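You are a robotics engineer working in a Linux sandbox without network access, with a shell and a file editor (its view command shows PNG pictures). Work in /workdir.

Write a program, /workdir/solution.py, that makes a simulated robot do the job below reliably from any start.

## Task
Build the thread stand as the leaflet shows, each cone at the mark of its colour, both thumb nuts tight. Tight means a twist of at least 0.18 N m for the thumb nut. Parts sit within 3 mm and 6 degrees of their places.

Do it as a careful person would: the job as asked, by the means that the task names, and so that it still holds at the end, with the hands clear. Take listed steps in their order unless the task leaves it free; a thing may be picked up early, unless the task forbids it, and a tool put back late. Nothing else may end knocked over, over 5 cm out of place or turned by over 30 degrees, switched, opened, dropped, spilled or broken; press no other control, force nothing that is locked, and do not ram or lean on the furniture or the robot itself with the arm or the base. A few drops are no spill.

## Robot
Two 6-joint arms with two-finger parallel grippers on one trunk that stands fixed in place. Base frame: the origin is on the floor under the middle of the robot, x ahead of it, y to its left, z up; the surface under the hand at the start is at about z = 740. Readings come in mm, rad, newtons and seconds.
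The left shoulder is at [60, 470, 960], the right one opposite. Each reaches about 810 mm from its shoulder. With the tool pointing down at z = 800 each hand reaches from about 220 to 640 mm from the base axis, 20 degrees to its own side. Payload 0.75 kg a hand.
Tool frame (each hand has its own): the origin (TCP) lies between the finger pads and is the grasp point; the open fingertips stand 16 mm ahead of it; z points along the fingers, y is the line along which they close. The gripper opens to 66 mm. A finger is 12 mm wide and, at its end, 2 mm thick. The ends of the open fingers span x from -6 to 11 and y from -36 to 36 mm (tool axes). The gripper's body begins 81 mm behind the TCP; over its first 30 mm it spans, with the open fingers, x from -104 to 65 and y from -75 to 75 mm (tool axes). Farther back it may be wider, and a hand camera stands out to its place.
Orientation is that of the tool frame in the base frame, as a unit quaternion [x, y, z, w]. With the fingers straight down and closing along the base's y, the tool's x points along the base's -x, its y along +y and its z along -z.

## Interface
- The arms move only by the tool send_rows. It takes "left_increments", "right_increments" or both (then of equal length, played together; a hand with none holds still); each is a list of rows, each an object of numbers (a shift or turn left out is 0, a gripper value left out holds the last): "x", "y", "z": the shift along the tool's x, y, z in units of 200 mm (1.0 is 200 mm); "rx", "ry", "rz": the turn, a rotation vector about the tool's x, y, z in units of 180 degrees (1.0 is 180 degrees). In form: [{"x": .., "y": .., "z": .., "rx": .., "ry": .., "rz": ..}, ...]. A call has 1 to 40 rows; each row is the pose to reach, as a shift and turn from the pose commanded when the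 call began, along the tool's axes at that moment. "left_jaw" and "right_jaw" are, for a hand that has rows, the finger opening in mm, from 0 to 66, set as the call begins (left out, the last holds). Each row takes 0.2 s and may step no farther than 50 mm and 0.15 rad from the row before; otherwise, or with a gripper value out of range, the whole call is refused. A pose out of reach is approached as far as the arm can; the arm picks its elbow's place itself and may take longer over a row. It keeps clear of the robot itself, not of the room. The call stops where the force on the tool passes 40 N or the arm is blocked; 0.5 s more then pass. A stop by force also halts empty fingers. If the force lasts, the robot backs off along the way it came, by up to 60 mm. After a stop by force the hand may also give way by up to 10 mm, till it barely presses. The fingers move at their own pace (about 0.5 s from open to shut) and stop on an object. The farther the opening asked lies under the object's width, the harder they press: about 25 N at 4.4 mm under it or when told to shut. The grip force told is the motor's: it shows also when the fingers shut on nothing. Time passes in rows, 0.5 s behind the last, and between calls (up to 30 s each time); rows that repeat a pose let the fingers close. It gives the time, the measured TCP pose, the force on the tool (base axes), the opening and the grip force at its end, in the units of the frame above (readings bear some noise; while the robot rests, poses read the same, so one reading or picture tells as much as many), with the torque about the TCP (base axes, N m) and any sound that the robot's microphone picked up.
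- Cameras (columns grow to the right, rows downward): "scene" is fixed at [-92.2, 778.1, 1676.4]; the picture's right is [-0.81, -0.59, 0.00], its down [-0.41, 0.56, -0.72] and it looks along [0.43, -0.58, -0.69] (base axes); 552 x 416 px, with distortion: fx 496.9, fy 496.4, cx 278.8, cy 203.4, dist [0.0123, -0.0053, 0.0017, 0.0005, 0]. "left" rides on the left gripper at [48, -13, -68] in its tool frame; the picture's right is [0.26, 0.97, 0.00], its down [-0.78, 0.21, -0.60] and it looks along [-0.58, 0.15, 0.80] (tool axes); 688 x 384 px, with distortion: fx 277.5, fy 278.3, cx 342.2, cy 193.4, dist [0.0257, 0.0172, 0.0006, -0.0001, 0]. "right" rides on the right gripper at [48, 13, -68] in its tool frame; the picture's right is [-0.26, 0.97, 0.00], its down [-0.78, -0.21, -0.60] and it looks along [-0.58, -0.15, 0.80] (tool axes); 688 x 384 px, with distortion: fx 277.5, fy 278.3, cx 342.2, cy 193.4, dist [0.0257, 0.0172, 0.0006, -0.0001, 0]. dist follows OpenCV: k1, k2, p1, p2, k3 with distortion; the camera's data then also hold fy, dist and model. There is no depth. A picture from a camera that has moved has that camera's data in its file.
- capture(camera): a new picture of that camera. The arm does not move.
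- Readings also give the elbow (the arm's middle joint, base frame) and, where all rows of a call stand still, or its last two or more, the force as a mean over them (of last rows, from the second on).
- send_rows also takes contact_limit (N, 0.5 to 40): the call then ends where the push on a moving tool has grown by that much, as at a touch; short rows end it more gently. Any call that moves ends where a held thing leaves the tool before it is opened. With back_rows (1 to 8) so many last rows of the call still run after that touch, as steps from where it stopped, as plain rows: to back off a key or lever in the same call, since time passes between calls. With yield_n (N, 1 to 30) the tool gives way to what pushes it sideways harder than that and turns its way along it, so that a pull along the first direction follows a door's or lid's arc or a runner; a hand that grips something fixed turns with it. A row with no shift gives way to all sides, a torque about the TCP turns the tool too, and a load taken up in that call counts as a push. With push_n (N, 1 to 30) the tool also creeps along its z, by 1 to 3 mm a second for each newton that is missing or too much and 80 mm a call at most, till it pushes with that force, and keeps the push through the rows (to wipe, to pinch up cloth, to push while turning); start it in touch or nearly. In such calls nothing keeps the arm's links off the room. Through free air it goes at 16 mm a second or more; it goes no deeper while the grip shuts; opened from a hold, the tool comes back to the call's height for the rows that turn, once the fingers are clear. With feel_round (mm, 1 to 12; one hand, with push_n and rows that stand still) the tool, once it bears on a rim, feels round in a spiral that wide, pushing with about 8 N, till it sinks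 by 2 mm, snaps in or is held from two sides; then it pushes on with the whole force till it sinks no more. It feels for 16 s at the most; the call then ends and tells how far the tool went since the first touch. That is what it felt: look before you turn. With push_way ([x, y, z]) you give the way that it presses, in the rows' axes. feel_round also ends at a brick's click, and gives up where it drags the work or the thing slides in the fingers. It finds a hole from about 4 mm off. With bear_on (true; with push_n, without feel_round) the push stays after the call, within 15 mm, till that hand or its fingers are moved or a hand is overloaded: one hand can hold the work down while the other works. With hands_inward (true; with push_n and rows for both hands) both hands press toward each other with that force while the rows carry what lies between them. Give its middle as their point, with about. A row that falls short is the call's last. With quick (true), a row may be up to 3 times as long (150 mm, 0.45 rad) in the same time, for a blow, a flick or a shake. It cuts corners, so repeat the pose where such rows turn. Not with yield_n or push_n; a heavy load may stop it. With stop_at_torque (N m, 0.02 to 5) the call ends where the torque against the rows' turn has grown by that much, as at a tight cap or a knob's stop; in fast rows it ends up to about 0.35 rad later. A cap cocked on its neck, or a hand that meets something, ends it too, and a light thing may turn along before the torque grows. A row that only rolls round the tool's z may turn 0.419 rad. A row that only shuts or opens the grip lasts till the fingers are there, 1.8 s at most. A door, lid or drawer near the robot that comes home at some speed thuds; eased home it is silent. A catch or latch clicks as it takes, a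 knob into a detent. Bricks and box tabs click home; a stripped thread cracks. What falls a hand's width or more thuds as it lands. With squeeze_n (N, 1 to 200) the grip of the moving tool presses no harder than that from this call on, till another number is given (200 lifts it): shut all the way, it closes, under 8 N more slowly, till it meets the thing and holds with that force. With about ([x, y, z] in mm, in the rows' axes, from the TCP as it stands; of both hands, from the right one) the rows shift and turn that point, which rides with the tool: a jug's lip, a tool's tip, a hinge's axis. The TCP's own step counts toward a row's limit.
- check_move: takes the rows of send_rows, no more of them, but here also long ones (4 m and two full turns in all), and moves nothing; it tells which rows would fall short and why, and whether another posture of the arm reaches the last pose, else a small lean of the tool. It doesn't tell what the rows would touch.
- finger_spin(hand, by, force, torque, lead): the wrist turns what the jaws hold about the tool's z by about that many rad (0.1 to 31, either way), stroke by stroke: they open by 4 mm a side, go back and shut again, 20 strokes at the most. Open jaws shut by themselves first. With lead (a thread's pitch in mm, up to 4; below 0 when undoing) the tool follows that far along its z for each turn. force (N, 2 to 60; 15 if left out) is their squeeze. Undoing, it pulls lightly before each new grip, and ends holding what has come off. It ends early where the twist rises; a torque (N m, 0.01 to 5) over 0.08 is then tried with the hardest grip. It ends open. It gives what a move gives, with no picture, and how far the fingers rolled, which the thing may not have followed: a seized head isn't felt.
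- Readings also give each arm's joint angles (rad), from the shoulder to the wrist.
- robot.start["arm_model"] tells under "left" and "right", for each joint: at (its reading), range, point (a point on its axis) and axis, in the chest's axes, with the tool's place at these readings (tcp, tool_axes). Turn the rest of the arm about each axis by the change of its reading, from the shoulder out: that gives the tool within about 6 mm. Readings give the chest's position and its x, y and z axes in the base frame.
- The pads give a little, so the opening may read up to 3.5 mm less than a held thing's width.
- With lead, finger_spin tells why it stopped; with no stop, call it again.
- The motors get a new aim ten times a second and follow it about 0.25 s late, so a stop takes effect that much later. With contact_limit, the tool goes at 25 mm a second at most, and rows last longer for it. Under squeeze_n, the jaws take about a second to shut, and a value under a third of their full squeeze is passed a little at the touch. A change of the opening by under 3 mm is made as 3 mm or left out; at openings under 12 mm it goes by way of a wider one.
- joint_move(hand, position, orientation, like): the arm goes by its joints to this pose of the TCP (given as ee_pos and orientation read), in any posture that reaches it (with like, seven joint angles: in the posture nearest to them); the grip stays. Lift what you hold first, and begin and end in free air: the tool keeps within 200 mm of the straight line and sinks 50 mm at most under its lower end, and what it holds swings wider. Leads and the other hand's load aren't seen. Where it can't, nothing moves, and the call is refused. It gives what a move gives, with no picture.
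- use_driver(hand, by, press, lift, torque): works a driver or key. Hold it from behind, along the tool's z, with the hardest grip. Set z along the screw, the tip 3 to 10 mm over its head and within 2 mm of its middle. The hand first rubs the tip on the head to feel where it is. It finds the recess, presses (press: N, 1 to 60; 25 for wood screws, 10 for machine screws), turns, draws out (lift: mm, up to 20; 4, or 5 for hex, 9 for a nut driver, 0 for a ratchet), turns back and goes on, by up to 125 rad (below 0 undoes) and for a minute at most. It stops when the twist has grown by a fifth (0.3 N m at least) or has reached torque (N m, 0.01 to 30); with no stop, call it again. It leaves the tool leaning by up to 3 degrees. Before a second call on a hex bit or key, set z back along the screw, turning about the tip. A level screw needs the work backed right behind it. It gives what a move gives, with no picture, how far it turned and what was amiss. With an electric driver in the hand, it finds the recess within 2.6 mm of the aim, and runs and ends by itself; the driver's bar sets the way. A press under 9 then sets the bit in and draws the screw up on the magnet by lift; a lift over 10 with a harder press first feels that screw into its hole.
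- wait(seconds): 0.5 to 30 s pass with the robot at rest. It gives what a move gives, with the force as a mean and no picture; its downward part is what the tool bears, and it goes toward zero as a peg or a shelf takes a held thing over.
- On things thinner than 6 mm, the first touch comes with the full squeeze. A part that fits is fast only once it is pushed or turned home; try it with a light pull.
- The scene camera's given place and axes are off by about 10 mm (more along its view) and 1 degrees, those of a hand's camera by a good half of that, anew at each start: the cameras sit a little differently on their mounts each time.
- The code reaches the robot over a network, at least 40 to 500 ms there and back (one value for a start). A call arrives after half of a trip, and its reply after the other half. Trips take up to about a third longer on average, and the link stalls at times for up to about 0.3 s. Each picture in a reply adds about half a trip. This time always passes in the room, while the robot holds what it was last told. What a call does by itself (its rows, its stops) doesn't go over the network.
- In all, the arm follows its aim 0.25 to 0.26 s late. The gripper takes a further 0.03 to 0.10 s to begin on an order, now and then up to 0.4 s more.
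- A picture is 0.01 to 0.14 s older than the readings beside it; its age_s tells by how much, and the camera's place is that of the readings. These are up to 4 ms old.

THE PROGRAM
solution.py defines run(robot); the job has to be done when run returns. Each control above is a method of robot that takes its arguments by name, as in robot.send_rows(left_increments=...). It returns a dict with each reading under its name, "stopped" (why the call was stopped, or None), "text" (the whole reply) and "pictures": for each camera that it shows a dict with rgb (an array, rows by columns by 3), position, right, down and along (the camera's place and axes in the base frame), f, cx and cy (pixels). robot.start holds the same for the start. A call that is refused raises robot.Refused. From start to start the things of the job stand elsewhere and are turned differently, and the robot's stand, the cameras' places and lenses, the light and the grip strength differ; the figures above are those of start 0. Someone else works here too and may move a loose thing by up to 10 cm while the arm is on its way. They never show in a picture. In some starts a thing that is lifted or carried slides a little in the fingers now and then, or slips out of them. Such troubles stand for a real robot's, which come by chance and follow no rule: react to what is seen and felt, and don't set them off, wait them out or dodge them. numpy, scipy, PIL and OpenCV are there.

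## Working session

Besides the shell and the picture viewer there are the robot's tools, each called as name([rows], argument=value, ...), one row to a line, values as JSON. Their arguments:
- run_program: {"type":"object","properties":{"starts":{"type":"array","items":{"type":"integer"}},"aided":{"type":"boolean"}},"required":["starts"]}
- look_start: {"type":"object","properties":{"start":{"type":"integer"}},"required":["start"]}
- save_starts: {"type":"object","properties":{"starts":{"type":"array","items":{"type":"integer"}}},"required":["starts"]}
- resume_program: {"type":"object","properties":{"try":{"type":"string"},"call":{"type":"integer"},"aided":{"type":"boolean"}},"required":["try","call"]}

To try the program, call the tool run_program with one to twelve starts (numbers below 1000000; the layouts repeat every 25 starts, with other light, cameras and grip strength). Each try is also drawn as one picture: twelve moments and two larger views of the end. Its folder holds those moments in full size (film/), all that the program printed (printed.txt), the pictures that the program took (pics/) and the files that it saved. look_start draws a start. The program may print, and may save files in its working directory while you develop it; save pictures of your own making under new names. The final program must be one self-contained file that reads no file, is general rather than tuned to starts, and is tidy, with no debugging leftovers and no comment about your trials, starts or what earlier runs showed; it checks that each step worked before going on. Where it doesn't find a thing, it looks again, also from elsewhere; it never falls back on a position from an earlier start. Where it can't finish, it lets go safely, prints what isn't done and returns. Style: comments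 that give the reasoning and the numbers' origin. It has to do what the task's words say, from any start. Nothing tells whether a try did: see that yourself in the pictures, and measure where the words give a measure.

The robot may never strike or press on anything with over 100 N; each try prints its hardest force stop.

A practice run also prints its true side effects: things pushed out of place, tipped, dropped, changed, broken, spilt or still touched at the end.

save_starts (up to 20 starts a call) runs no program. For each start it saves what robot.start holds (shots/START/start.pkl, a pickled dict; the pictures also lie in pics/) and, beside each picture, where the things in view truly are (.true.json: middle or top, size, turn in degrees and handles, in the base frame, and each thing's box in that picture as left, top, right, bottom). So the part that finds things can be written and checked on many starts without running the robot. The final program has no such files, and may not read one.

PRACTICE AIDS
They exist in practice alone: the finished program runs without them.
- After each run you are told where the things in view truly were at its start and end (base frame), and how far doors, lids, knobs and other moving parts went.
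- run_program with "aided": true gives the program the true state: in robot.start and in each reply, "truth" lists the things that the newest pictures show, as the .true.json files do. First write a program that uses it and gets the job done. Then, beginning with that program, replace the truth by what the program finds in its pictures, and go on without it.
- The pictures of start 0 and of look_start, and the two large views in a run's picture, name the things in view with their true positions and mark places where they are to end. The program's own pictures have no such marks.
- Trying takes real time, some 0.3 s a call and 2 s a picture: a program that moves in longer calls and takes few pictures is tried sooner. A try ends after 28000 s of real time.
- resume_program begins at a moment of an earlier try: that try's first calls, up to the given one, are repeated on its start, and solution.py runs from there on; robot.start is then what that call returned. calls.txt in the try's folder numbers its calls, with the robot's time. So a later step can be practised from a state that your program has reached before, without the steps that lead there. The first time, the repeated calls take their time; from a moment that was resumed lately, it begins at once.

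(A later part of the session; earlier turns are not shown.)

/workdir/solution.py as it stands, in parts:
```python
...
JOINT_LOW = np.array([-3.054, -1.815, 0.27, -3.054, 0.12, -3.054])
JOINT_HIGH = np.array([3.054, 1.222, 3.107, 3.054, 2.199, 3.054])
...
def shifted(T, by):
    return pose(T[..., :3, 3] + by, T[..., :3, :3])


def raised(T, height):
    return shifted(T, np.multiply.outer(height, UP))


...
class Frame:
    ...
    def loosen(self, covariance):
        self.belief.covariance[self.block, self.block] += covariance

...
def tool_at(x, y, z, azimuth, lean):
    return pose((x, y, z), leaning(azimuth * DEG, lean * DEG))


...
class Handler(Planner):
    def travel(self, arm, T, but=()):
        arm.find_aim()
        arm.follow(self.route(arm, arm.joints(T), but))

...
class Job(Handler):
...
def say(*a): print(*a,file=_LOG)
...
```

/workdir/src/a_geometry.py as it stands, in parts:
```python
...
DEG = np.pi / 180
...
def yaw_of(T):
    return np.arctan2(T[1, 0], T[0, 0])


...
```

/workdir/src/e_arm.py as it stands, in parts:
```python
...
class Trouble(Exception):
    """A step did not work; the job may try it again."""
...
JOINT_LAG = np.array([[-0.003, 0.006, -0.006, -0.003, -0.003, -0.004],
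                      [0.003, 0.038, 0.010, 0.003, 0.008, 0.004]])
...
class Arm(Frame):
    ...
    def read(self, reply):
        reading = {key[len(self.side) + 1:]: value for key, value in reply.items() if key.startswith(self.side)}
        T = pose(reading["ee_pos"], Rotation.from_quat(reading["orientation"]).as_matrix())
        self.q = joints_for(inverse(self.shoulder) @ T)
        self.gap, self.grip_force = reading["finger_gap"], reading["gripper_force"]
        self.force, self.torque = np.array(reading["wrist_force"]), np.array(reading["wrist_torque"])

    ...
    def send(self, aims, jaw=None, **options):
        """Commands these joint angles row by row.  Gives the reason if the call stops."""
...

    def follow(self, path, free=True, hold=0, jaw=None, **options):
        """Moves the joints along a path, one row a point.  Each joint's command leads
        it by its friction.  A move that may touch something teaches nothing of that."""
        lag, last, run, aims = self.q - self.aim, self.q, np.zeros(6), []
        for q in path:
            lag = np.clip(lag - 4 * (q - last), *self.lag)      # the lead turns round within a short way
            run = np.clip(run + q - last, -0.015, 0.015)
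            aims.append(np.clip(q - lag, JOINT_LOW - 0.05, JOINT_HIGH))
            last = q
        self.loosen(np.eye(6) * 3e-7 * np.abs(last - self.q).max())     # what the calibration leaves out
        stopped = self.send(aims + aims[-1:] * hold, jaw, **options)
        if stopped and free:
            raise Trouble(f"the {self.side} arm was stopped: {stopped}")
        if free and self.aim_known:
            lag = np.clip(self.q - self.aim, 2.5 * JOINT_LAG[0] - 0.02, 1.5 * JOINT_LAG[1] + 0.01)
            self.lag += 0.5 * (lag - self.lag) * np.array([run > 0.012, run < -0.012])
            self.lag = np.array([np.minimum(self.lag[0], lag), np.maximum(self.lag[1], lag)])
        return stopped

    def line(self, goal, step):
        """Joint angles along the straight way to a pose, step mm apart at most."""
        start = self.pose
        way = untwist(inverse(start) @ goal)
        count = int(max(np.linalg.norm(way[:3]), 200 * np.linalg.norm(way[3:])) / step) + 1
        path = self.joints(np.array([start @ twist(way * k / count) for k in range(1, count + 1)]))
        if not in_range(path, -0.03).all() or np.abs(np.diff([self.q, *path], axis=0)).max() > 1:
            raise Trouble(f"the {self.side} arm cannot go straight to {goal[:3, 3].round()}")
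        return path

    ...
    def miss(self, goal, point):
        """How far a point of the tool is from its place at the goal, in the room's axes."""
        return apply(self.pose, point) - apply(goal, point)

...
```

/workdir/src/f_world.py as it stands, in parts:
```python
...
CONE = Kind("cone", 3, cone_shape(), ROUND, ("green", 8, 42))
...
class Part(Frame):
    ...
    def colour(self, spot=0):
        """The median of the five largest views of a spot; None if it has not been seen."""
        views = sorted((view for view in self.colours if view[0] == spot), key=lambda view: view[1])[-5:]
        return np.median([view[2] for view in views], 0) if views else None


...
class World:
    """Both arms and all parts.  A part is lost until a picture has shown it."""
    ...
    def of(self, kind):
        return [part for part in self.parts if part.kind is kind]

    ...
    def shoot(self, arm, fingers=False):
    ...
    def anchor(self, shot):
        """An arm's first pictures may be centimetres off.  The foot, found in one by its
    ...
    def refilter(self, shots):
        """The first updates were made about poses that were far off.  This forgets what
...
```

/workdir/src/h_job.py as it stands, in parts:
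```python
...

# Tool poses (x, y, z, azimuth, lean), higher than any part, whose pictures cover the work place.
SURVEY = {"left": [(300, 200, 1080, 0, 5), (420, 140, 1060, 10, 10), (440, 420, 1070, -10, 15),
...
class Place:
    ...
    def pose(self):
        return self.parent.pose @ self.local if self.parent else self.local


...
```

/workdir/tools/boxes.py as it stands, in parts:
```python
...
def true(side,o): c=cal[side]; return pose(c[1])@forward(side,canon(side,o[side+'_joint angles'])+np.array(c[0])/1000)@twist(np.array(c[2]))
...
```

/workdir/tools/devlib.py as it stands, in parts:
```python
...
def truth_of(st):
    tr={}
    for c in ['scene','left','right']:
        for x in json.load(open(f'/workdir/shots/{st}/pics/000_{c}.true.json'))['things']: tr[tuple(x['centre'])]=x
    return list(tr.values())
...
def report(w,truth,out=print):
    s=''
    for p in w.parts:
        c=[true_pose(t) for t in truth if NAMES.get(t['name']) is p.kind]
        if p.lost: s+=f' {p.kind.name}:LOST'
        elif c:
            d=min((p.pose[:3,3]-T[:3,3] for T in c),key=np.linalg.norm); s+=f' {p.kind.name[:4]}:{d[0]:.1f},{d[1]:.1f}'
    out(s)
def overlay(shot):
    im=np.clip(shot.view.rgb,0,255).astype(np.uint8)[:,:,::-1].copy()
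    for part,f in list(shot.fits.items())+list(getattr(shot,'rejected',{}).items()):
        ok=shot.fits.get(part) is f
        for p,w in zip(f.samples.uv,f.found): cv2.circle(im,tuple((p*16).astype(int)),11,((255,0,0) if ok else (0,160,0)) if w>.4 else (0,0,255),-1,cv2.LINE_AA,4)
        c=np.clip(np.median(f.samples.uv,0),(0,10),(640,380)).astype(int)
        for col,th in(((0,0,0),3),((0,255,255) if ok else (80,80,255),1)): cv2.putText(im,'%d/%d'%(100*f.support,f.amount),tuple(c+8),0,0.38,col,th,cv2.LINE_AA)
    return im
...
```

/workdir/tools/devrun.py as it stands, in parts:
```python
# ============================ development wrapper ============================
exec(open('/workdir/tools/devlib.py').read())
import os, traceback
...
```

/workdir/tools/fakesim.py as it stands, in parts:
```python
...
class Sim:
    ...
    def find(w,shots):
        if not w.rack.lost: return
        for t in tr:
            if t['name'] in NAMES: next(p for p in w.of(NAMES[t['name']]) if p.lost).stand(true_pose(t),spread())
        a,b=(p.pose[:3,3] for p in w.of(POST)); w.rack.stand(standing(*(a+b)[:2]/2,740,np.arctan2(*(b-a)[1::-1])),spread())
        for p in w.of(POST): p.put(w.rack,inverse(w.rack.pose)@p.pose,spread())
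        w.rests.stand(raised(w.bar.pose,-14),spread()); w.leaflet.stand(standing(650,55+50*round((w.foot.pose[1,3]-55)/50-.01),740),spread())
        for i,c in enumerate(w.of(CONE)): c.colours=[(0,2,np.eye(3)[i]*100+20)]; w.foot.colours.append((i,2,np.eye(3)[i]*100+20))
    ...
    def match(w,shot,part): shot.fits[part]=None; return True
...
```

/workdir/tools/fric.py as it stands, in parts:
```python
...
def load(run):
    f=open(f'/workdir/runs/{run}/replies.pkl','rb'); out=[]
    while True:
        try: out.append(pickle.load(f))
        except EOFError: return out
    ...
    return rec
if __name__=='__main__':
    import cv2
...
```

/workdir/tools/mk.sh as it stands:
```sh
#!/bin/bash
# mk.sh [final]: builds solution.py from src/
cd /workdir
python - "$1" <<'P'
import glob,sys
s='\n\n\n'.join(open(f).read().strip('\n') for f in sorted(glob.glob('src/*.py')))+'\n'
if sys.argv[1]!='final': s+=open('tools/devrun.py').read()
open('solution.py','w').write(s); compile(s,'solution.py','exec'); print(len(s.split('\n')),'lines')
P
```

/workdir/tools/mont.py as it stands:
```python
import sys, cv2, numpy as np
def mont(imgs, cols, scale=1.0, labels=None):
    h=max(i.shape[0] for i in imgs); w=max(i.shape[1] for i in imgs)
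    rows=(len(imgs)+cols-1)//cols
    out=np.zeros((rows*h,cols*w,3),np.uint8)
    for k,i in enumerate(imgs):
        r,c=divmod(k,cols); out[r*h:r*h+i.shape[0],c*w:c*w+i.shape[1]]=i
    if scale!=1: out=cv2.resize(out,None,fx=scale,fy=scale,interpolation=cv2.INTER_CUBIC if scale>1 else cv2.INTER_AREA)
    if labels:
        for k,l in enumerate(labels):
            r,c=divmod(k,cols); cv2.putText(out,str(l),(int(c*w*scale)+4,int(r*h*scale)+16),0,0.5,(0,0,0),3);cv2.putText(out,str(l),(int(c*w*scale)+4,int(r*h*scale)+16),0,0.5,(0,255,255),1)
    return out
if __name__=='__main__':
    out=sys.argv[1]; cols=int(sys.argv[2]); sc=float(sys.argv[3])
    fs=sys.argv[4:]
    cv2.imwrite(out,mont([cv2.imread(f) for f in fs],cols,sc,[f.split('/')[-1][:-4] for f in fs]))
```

```bash
cd /workdir && python - <<'E'
s=open('src/e_arm.py').read()
old=s[s.index("    def follow(self"):s.index("    def line(self")]
new='''    def follow(self, path, free=True, lead=4.0, hold=0, jaw=None, **options):
        """Moves the joints along a path, one row a point.  Each joint's command leads it
        by its friction; where the joint turns round, the lead does so lead times as fast.
        A move that may touch something teaches nothing of that friction."""
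        lag, last, run, aims = self.q - self.aim, self.q, np.zeros(6), []
        band = self.lag if not free else (np.minimum(self.lag[0], lag), np.maximum(self.lag[1], lag))
        for q in path:
            lag = np.clip(lag - lead * (q - last), *band)
            run = np.clip(run + q - last, -0.025, 0.025)
            aims.append(np.clip(q - lag, JOINT_LOW - 0.05, JOINT_HIGH))
            last = q
        self.loosen(np.eye(6) * 3e-7 * np.abs(last - self.q).max())     # what the calibration leaves out
        stopped = self.send(aims + aims[-1:] * hold, jaw, **options)
        if stopped and free:
            raise Trouble(f"the {self.side} arm was stopped: {stopped}")
        if free and self.aim_known:
            lag = np.clip(self.q - self.aim, 2.5 * JOINT_LAG[0] - 0.02, 1.5 * JOINT_LAG[1] + 0.02)
            self.lag += 0.5 * (lag - self.lag) * np.array([run > 0.02, run < -0.02])
            self.lag.sort(0)
        return stopped

'''
open('src/e_arm.py','w').write(s.replace(old,new))
E
cat > tools/exp1.py <<'E'
def _exp(robot):
    job=Job(robot); arm=job.left; rnd=np.random.default_rng(int(os.getcwd().split('start')[-1])); job.parts=[]
    for trial in range(5):
        T=tool_at(rnd.uniform(380,450),rnd.uniform(60,300),1050,rnd.uniform(-70,-20),rnd.uniform(15,40))
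        for lead,step in ((4,2),(1.5,2),(.5,2),(0,2),(1,1),(1,0)):
            job.travel(arm,shifted(T,(*rnd.normal(0,30,2),60))); job.travel(arm,raised(T,24))
            arm.follow(arm.line(raised(T,14),3)); m=[arm.miss(raised(T,14),np.zeros(3))]
            for k in range(1,8):
                G=raised(T,14-step*k); arm.follow(arm.line(G,8),lead=lead); m.append(arm.miss(G,np.zeros(3)))
            G=raised(G,-5); arm.follow(arm.line(G,2),lead=lead); m.append(arm.miss(G,np.zeros(3)))
            m=np.array(m); say('RES',lead,step,*np.hypot(m[:,0],m[:,1]).round(2),'z',m[:,2].round(1))
        say(arm.lag*1000)
_plain_run=_exp
E
tools/mk.sh && cat tools/exp1.py >> solution.py
```

```text
1667 lines
```

run_program(starts=[1,5], aided=true)

```text
start 1: the program ran to its end; ended at 381 s after 331 calls; force stops 0; side effects: none; picture: runs/010_start1/film.png
truly, at the start (base frame, mm): thread stand foot middle [448.0, 104.0, 797.0], turned -91.0 degrees; square post middle [550.0, 303.0, 866.0], turned -90.0 degrees; square post middle [610.0, 303.0, 866.0], turned -90.0 degrees; cone dish middle [312.0, -195.0, 750.0], turned 51.0 degrees; cone holder middle [559.0, 103.0, 757.0], turned -8.0 degrees; binding thread cone middle [604.0, 399.0, 824.0], turned -84.0 degrees; cone dish middle [497.0, -173.0, 750.0], turned -88.0 degrees; cone holder middle [587.0, 180.0, 757.0], turned -175.0 degrees; binding thread cone middle [313.0, 411.0, 824.0], turned 136.0 degrees; cone dish middle [690.0, -244.0, 750.0], turned 95.0 degrees; cone holder middle [610.0, 98.0, 757.0], turned 67.0 degrees; binding thread cone middle [453.0, 406.0, 824.0], turned 3.0 degrees; thread guide bar middle [316.0, 116.0, 758.0], turned -78.0 degrees; thumb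 nut middle [549.0, -10.0, 749.0], turned -81.0 degrees; thumb nut middle [588.0, -212.0, 749.0], turned 104.0 degrees; chain divider middle [430.0, -340.0, 755.0], turned -88.0 degrees
truly, at the end (base frame, mm): thread stand foot middle [448.0, 104.0, 797.0], turned -91.0 degrees; square post middle [550.0, 303.0, 866.0], turned -90.0 degrees; square post middle [610.0, 303.0, 866.0], turned -90.0 degrees; cone dish middle [312.0, -195.0, 750.0], turned 51.0 degrees; cone holder middle [559.0, 103.0, 757.0], turned -8.0 degrees; binding thread cone middle [604.0, 399.0, 824.0], turned -84.0 degrees; cone dish middle [497.0, -173.0, 750.0], turned -88.0 degrees; cone holder middle [587.0, 180.0, 757.0], turned -175.0 degrees; binding thread cone middle [313.0, 411.0, 824.0], turned 136.0 degrees; cone dish middle [690.0, -244.0, 750.0], turned 95.0 degrees; cone holder middle [610.0, 98.0, 757.0], turned 67.0 degrees; binding thread cone middle [453.0, 406.0, 824.0], turned 3.0 degrees; thread guide bar middle [316.0, 116.0, 758.0], turned -78.0 degrees; thumb nut middle [549.0, -10.0, 749.0], turned -81.0 degrees; thumb nut middle [588.0, -212.0, 749.0], turned 104.0 degrees; chain divider middle [430.0, -340.0, 755.0], turned -88.0 degrees
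calls 331 sim 381 real 385 cpu 3

start 5: the program ran to its end; ended at 403 s after 331 calls; force stops 0; side effects: none; picture: runs/010_start5/film.png
truly, at the start (base frame, mm): thread stand foot middle [444.0, 115.0, 797.0], turned -87.0 degrees; square post middle [550.0, 303.0, 866.0], turned -90.0 degrees; square post middle [610.0, 303.0, 866.0], turned -90.0 degrees; cone dish middle [324.0, -191.0, 750.0], turned -91.0 degrees; cone holder middle [574.0, 250.0, 757.0], turned -87.0 degrees; binding thread cone middle [687.0, 415.0, 824.0], turned -15.0 degrees; cone dish middle [469.0, -165.0, 750.0], turned -92.0 degrees; cone holder middle [548.0, 113.0, 757.0], turned 85.0 degrees; binding thread cone middle [307.0, 387.0, 824.0], turned -83.0 degrees; cone dish middle [616.0, -199.0, 750.0], turned -77.0 degrees; cone holder middle [607.0, 134.0, 757.0], turned -69.0 degrees; binding thread cone middle [447.0, 416.0, 824.0], turned 101.0 degrees; thread guide bar middle [323.0, 116.0, 758.0], turned -91.0 degrees; thumb nut middle [552.0, 38.0, 749.0], turned -98.0 degrees; thumb nut middle [607.0, 35.0, 749.0], turned 29.0 degrees; toothed pulley middle [320.0, 695.0, 750.0], turned -90.0 degrees
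truly, at the end (base frame, mm): thread stand foot middle [444.0, 115.0, 797.0], turned -87.0 degrees; square post middle [550.0, 303.0, 866.0], turned -90.0 degrees; square post middle [610.0, 303.0, 866.0], turned -90.0 degrees; cone dish middle [324.0, -191.0, 750.0], turned -91.0 degrees; cone holder middle [574.0, 250.0, 757.0], turned -87.0 degrees; binding thread cone middle [687.0, 415.0, 824.0], turned -15.0 degrees; cone dish middle [469.0, -165.0, 750.0], turned -92.0 degrees; cone holder middle [548.0, 113.0, 757.0], turned 85.0 degrees; binding thread cone middle [307.0, 387.0, 824.0], turned -83.0 degrees; cone dish middle [616.0, -199.0, 750.0], turned -77.0 degrees; cone holder middle [607.0, 134.0, 757.0], turned -69.0 degrees; binding thread cone middle [447.0, 416.0, 824.0], turned 101.0 degrees; thread guide bar middle [323.0, 116.0, 758.0], turned -91.0 degrees; thumb nut middle [607.0, 35.0, 749.0], turned 29.0 degrees; bar rest middle [323.0, 116.0, 747.0], turned -91.0 degrees; chain divider middle [370.0, -340.0, 755.0], turned -85.0 degrees
calls 331 sim 403 real 402 cpu 3
```

```bash
cd /workdir && python - <<'E'
import glob,numpy as np,collections
np.set_printoptions(precision=2,suppress=True,linewidth=150)
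d=collections.defaultdict(list)
for f in glob.glob('runs/010_*/log.txt'):
    for l in open(f):
        if l.startswith('RES'): w=l.split(' z ')[0].split(); d[w[1],w[2]].append(list(map(float,w[3:])))
for k,v in d.items(): v=np.array(v); print(k,len(v),np.sqrt((v**2).mean(0)),'max',v[:,4:].max())
E
grep -v travel runs/010_start1/log.txt | tail -18 | cut -c1-150
```

```text
('4', '2') 10 [1.22 0.8  0.66 0.79 0.74 0.67 0.74 0.57 0.69] max 1.5
('1.5', '2') 10 [0.92 0.6  0.81 0.74 0.58 0.42 0.78 0.68 0.57] max 1.36
('0.5', '2') 10 [0.59 0.84 0.72 0.76 1.07 0.97 0.91 0.61 0.6 ] max 2.42
('0', '2') 10 [0.88 1.01 0.63 0.66 0.74 0.91 0.81 0.86 0.87] max 1.49
('1', '1') 10 [0.66 0.73 1.03 0.66 0.84 0.57 0.9  0.72 0.86] max 2.04
('1', '0') 10 [0.86 0.83 0.93 0.9  0.61 1.07 0.9  1.06 0.93] max 2.06
[[-4.26  1.03  4.86 -2.63 -3.33 -6.86]
 [ 1.84 38.17 16.85  2.75  1.29  0.04]]
RES 4 2 0.9 0.91 0.58 0.48 0.09 0.12 1.01 0.86 0.49 z [-0.   0.2  0.7  0.3 -0.1 -1.2 -0.1 -1.3 -0.1]
RES 1.5 2 0.69 0.52 0.87 0.17 0.74 0.31 1.36 0.53 0.64 z [ 0.   1.2  1.9  0.8 -2.1  0.9  0.8 -2.1 -0.3]
RES 0.5 2 0.52 0.33 0.33 0.58 0.03 1.41 0.92 0.63 0.43 z [ 0.7  1.4 -0.1  0.7  1.7  0.5  2.1  0.5 -0.2]
RES 0 2 0.66 0.54 0.61 1.03 0.66 0.48 0.7 1.04 0.54 z [-1.1 -0.8 -1.9 -0.3 -1.  -2.1 -2.5 -1.6 -0.3]
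RES 1 1 0.39 0.58 1.53 1.04 2.04 0.93 0.32 0.71 0.3 z [-2.7 -2.7 -1.3 -0.1 -0.9 -1.1 -1.7 -1.1  0. ]
RES 1 0 0.45 1.36 0.55 1.08 1.01 1.01 0.58 0.71 0.33 z [ 3.  -0.8 -2.1 -1.5 -1.4 -1.4 -1.3  0.   1.1]
[[-5.81 -3.95  6.03 -1.97 -4.22 -8.58]
 [ 3.1  35.52 19.31  6.72  1.62  1.1 ]]
RES 4 2 1.86 0.37 0.23 0.87 1.25 0.64 0.91 0.37 0.57 z [ 1.5 -3.5 -1.6 -0.2 -0.3  0.6  1.3 -0.3 -1.2]
RES 1.5 2 1.14 0.78 0.88 1.15 1.22 0.08 0.85 0.26 0.2 z [ 1.3 -0.5  1.4  2.9  0.3 -0.2 -1.  -2.6 -0.8]
RES 0.5 2 0.27 0.5 0.5 0.58 0.67 0.9 0.34 0.53 0.39 z [-2.6 -1.6  0.3  0.4  0.4 -1.4 -1.6  0.1  0.6]
RES 0 2 0.68 1.07 1.07 0.27 0.17 0.38 0.78 1.22 0.35 z [-3.2 -1.7  0.3  1.3 -1.2 -0.5 -0.6  0.3  3.8]
RES 1 1 0.8 0.68 1.79 0.65 0.41 0.35 0.85 0.72 0.66 z [ 0.2 -1.   0.8  3.3  0.9  1.5  1.2 -2.1  0.9]
RES 1 0 1.28 1.65 1.03 0.84 0.18 0.5 0.5 0.5 1.15 z [-0.7 -1.   1.8  3.1  1.6  0.5  0.3  0.2  1.5]
[[-3.85 -0.97  4.   -1.86 -4.86 -6.21]
 [ 1.36 37.05 19.18  3.28  4.22 -0.62]]
```

```bash
cd /workdir && python tools/mont.py v/a.png 2 1 runs/008_start3/ov/00{05,07,09,11}.jpg; python - <<'E'
import json
for st in range(20):
    tr={}
    for c in ['scene','left','right']:
        for x in json.load(open(f'/workdir/shots/{st}/pics/000_{c}.true.json'))['things']: tr[tuple(x['centre'])]=x
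    print(st,[(x['centre'][:2],x['yaw']) for x in tr.values() if x['name'] in('square post','thread stand foot')],[x['centre'][:2] for x in tr.values() if x['name']=='thumb nut'])
E
```

```text
0 [([437.0, 80.0], -89.0), ([546.0, 249.0], -96.0), ([605.0, 242.0], -96.0)] [[596.0, -50.0], [530.0, -49.0]]
1 [([448.0, 104.0], -91.0), ([550.0, 303.0], -90.0), ([610.0, 303.0], -90.0)] [[549.0, -10.0], [588.0, -212.0]]
2 [([435.0, 118.0], -88.0), ([550.0, 303.0], -90.0), ([610.0, 303.0], -90.0)] [[569.0, 80.0], [562.0, -56.0]]
3 [([426.0, 158.0], -91.0), ([549.0, 356.0], -86.0), ([609.0, 360.0], -86.0)] [[565.0, 48.0], [560.0, -40.0]]
4 [([426.0, 68.0], -91.0), ([527.0, 237.0], -92.0), ([587.0, 236.0], -92.0)] [[529.0, -71.0], [578.0, -122.0]]
5 [([444.0, 115.0], -87.0), ([550.0, 303.0], -90.0), ([610.0, 303.0], -90.0)] [[552.0, 38.0], [607.0, 35.0]]
6 [([423.0, 106.0], -90.0), ([548.0, 285.0], -83.0), ([608.0, 293.0], -83.0)] [[540.0, -88.0], [604.0, -81.0]]
7 [([450.0, 168.0], -90.0), ([550.0, 353.0], -90.0), ([610.0, 353.0], -90.0)] [[554.0, 67.0], [567.0, 13.0]]
8 [([442.0, 63.0], -91.0), ([545.0, 254.0], -95.0), ([605.0, 249.0], -95.0)] [[561.0, -72.0], [543.0, -122.0]]
9 [([429.0, 72.0], -88.0), ([546.0, 217.0], -55.0), ([595.0, 252.0], -55.0)] [[537.0, -68.0], [582.0, -137.0]]
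10 [([436.0, 61.0], -92.0), ([541.0, 213.0], -104.0), ([600.0, 198.0], -104.0)] [[537.0, -21.0], [554.0, -84.0]]
11 [([439.0, 69.0], -90.0), ([539.0, 247.0], -92.0), ([599.0, 245.0], -92.0)] [[550.0, -15.0], [542.0, -119.0]]
12 [([442.0, 57.0], -89.0), ([539.0, 260.0], -91.0), ([599.0, 259.0], -91.0)] [[558.0, 29.0], [582.0, -123.0]]
13 [([444.0, 164.0], -88.0), ([547.0, 319.0], -85.0), ([607.0, 325.0], -85.0)] [[576.0, -8.0], [569.0, -80.0]]
14 [([436.0, 68.0], -86.0), ([550.0, 253.0], -90.0), ([610.0, 253.0], -90.0)] [[568.0, -59.0], [588.0, -140.0]]
15 [([400.0, 168.0], -90.0), ([500.0, 353.0], -90.0), ([560.0, 353.0], -90.0)] [[517.0, 40.0], [514.0, -14.0]]
16 [([429.0, 82.0], -90.0), ([539.0, 212.0], -73.0), ([596.0, 229.0], -73.0)] [[596.0, -9.0], [585.0, -122.0]]
17 [([430.0, 56.0], -90.0), ([547.0, 253.0], -97.0), ([606.0, 246.0], -97.0)] [[568.0, -44.0], [597.0, -97.0]]
18 [([429.0, 155.0], -93.0), ([534.0, 344.0], -86.0), ([593.0, 347.0], -86.0)] [[577.0, 65.0], [593.0, -23.0]]
19 [([451.0, 63.0], -91.0), ([550.0, 253.0], -90.0), ([610.0, 253.0], -90.0)] [[571.0, -67.0], [575.0, -123.0]]
```

View /workdir/v/a.png

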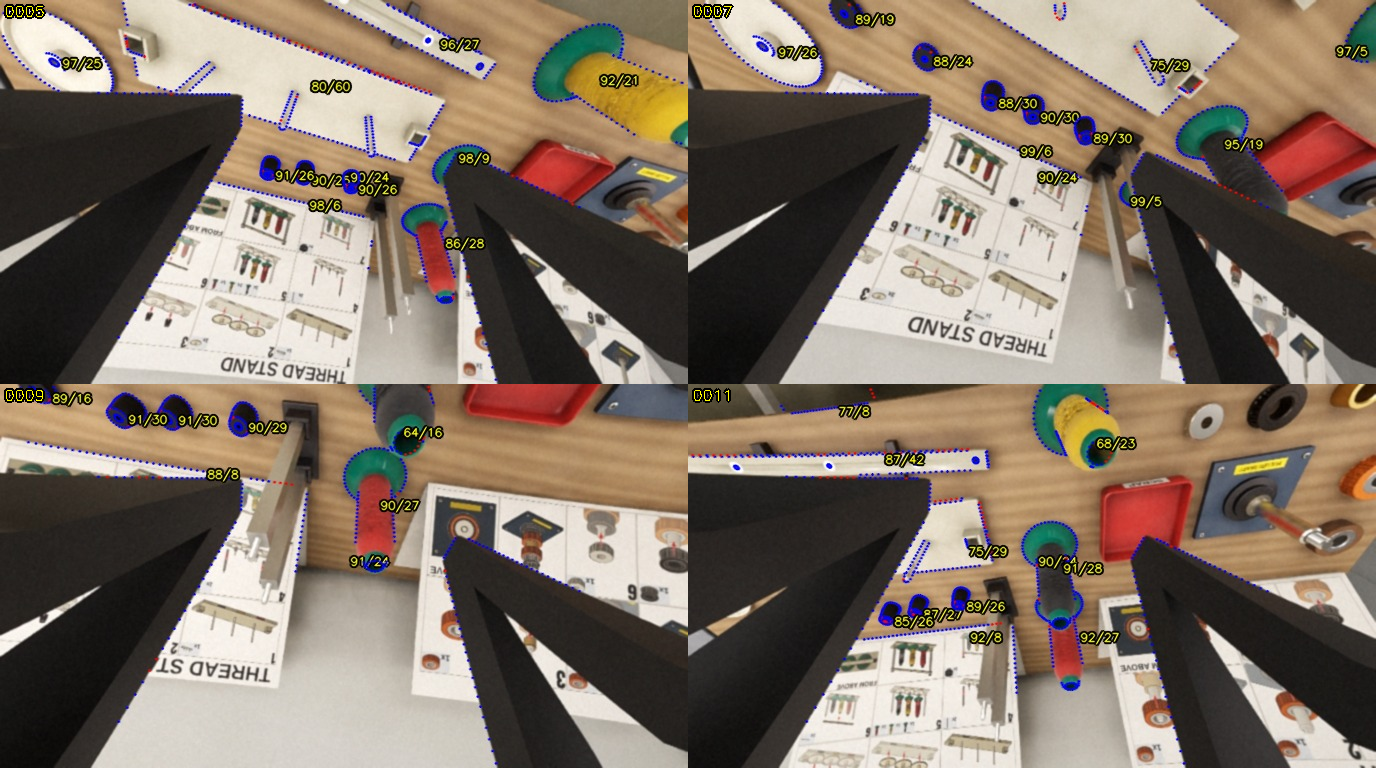

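```bash
cd /workdir && ls runs/008_start3/pics | head -8; cat > tools/offsurvey.py <<'E'
# replays the survey pictures of runs through the present perception code
import glob,pickle,sys,time,json,os
for f in sorted(glob.glob('/workdir/src/[a-h]_*.py')): exec(open(f).read())
exec(open('/workdir/tools/devlib.py').read())
def replies(run):
    f=open(f'/workdir/runs/{run}/replies.pkl','rb'); out=[]
    while True:
        try: out.append(pickle.load(f))
        except EOFError: break
    files=sorted(glob.glob(f'/workdir/runs/{run}/pics/*.png')); files=[f for f in files if not os.path.basename(f).startswith('000_')]
    for n,name,kw,o in out:
        if name=='capture' and files: o['pictures'][kw['camera']]['file']=files.pop(0)
    return out
class Fake:
    def __init__(s,start): s.start=start
    def capture(s,camera): return {'pictures':{camera:dict(s.pic,rgb=cv2.imread(s.pic['file'])[:,:,::-1])}}
def survey(run,verbose=False,count=8):
    log=replies(run); r=Fake(log[0][3]); w=World(r); shots=[]
    _c=World.confirm
    def conf(s,shots,kind,T,cov):
        r=_c(s,shots,kind,T,cov); print(f'{kind.name[:6]}({T[0,3]:.0f},{T[1,3]:.0f},{yaw_of(T)/DEG:.0f}):{r[0]:.2f}',end=' '); return r
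    if verbose: World.confirm=conf
    for n,name,kw,o in log[1:]:
        if name=='capture':
            r.pic=o['pictures'][kw['camera']]; shots.append(w.shoot(getattr(w,kw['camera']),True))
            if len(shots)==count: break
        else:
            for a in w.arms: a.read(o)
    for a in w.arms: assert any(w.anchor(s) for s in shots if s.arm is a)
    for s in shots: w.match(s,w.foot); w.match(s,w.leaflet)
    w.find(shots); w.refilter(shots); World.confirm=_c
    return w,shots
if __name__=='__main__':
    for run in sys.argv[2:]:
        t=time.time(); w,shots=survey(run,sys.argv[1]=='v'); print('\n'+run,'%.0fs'%(time.time()-t),'leaflet',w.leaflet.pose[:2,3],end='')
        report(w,truth_of(int(run.split('start')[1])%25))
        print([[int(v) for v in c] if c is not None else None for c in [w.foot.colour(k) for k in range(3)]+[p.colour() for p in w.of(CONE)]])
    cv2.imwrite('/workdir/v/a.png',mont([overlay(s) for s in shots[:4]],2,1))
E
python tools/offsurvey.py v 008_start3 008_start1 008_start5
```

```text
000_left.json
000_left.png
000_right.json
000_right.png
000_scene.json
000_scene.png
006_left.json
006_left.png
foot(422,155,-3):0.81 foot(425,161,-4):0.82 cone(473,452,0):0.86 cone(293,497,0):0.78 cone(614,461,0):0.84 post r(224,281,-90):0.69 post r(578,353,6):0.74 post r(221,230,-90):0.77 post(224,190,-90):0.17 post(224,250,-90):0.13 bar(302,188,-6):0.92 bar(305,212,-6):0.89 bar(299,161,-6):0.58 dish(488,-139,0):0.96 dish(650,-127,0):0.97 dish(320,-124,0):0.94 holder(560,-43,0):0.49 thumb (560,-43,0):0.89 holder(566,47,0):0.46 thumb (566,47,0):0.89 holder(557,284,0):0.90 thumb (557,284,0):0.48 holder(230,293,0):0.31 thumb (230,293,0):0.27 holder(563,197,0):0.90 thumb (563,197,0):0.47 holder(572,140,0):0.90 thumb (572,140,0):0.50 holder(827,377,0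):0.34 thumb (827,377,0):0.41 
008_start3 6s leaflet [647.96 153.93] foot:0.6,-1.4 cone:1.5,-2.2 cone:1.3,-2.4 cone:1.3,-1.6 post:LOST post:LOST bar:0.5,-1.5 dish:-1.0,-1.9 dish:0.2,-1.9 dish:0.5,-1.3 hold:0.4,-1.9 hold:0.1,-2.1 hold:0.9,-1.9 thum:0.1,-1.6 thum:0.1,-1.9
[[114, 70, 55], [145, 116, 58], [63, 48, 33], [36, 33, 31], [115, 31, 26], [165, 130, 44]]
foot(467,86,3):0.45 foot(446,98,-2):0.82 cone(602,389,0):0.56 cone(449,392,0):0.68 cone(311,389,0):0.65 post r(215,302,-90):0.40 post r(581,293,-2):0.82 post r(215,212,-90):0.47 post(613,293,-1):0.73 post(553,294,-1):0.75 bar(314,107,12):0.79 bar(308,128,12):0.79 bar(317,83,12):0.67 dish(311,-202,0):0.96 dish(497,-181,0):0.87 dish(689,-253,0):0.91 holder(584,-220,0):0.45 thumb (584,-220,0):0.90 holder(545,-19,0):0.48 thumb (545,-19,0):0.83 holder(554,92,0):0.85 thumb (554,92,0):0.51 holder(584,170,0):0.84 thumb (584,170,0):0.50 holder(608,86,0):0.82 thumb (608,86,0):0.52 holder(227,-136,0):0.38 thumb (227,-136,0):0.31 holder(230,-82,0):0.20 thumb (230,-82,0):0.43 
008_start1 8s leaflet [654.49  94.71] foot:-1.3,-4.3 cone:0.9,-1.9 cone:0.6,-1.3 cone:3.7,-5.7 post:2.8,-4.7 post:1.2,-5.4 bar:-1.4,-2.8 dish:-3.8,-4.5 dish:-5.0,-7.8 dish:-3.6,-5.1 hold:-1.4,-7.2 hold:0.2,-7.6 hold:-0.3,-8.2 thum:-4.0,-6.9 thum:-3.0,-7.2
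[[151, 128, 110], [150, 129, 89], [88, 81, 67], [42, 39, 37], [146, 119, 31], [129, 49, 42]]
foot(449,110,4):0.73 foot(434,104,2):0.78 cone(446,410,0):0.88 cone(683,410,0):0.81 cone(308,383,0):0.86 post r(581,302,-2):0.73 post r(221,293,-90):0.54 post r(221,356,-90):0.62 post(620,301,1):0.76 post(560,300,1):0.77 bar(326,116,-2):0.88 bar(326,140,-2):0.81 bar(326,164,-2):0.44 dish(620,-199,0):0.97 dish(473,-166,0):0.95 dish(326,-190,0):0.97 holder(554,38,0):0.40 thumb (554,38,0):0.86 holder(608,35,0):0.50 thumb (608,35,0):0.87 holder(575,251,0):0.81 thumb (575,251,0):0.51 holder(548,113,0):0.88 thumb (548,113,0):0.49 holder(608,134,0):0.83 thumb (608,134,0):0.54 holder(233,-172,0):0.36 thumb (233,-172,0):0.42 holder(233,173,0):0.32 thumb (233,173,0):0.28 
008_start5 7s leaflet [649.48 105.6 ] foot:1.5,-0.8 cone:2.0,0.5 cone:2.0,0.2 cone:3.3,-0.3 post:2.8,-0.5 post:4.4,0.2 bar:2.0,-0.3 dish:1.2,0.1 dish:1.6,-0.4 dish:2.0,0.1 hold:1.8,-0.2 hold:2.0,-0.7 hold:1.9,-0.2 thum:1.6,-0.4 thum:2.0,-0.0
[[123, 79, 60], [143, 112, 55], [73, 58, 43], [43, 39, 33], [158, 121, 30], [150, 45, 37]]
```

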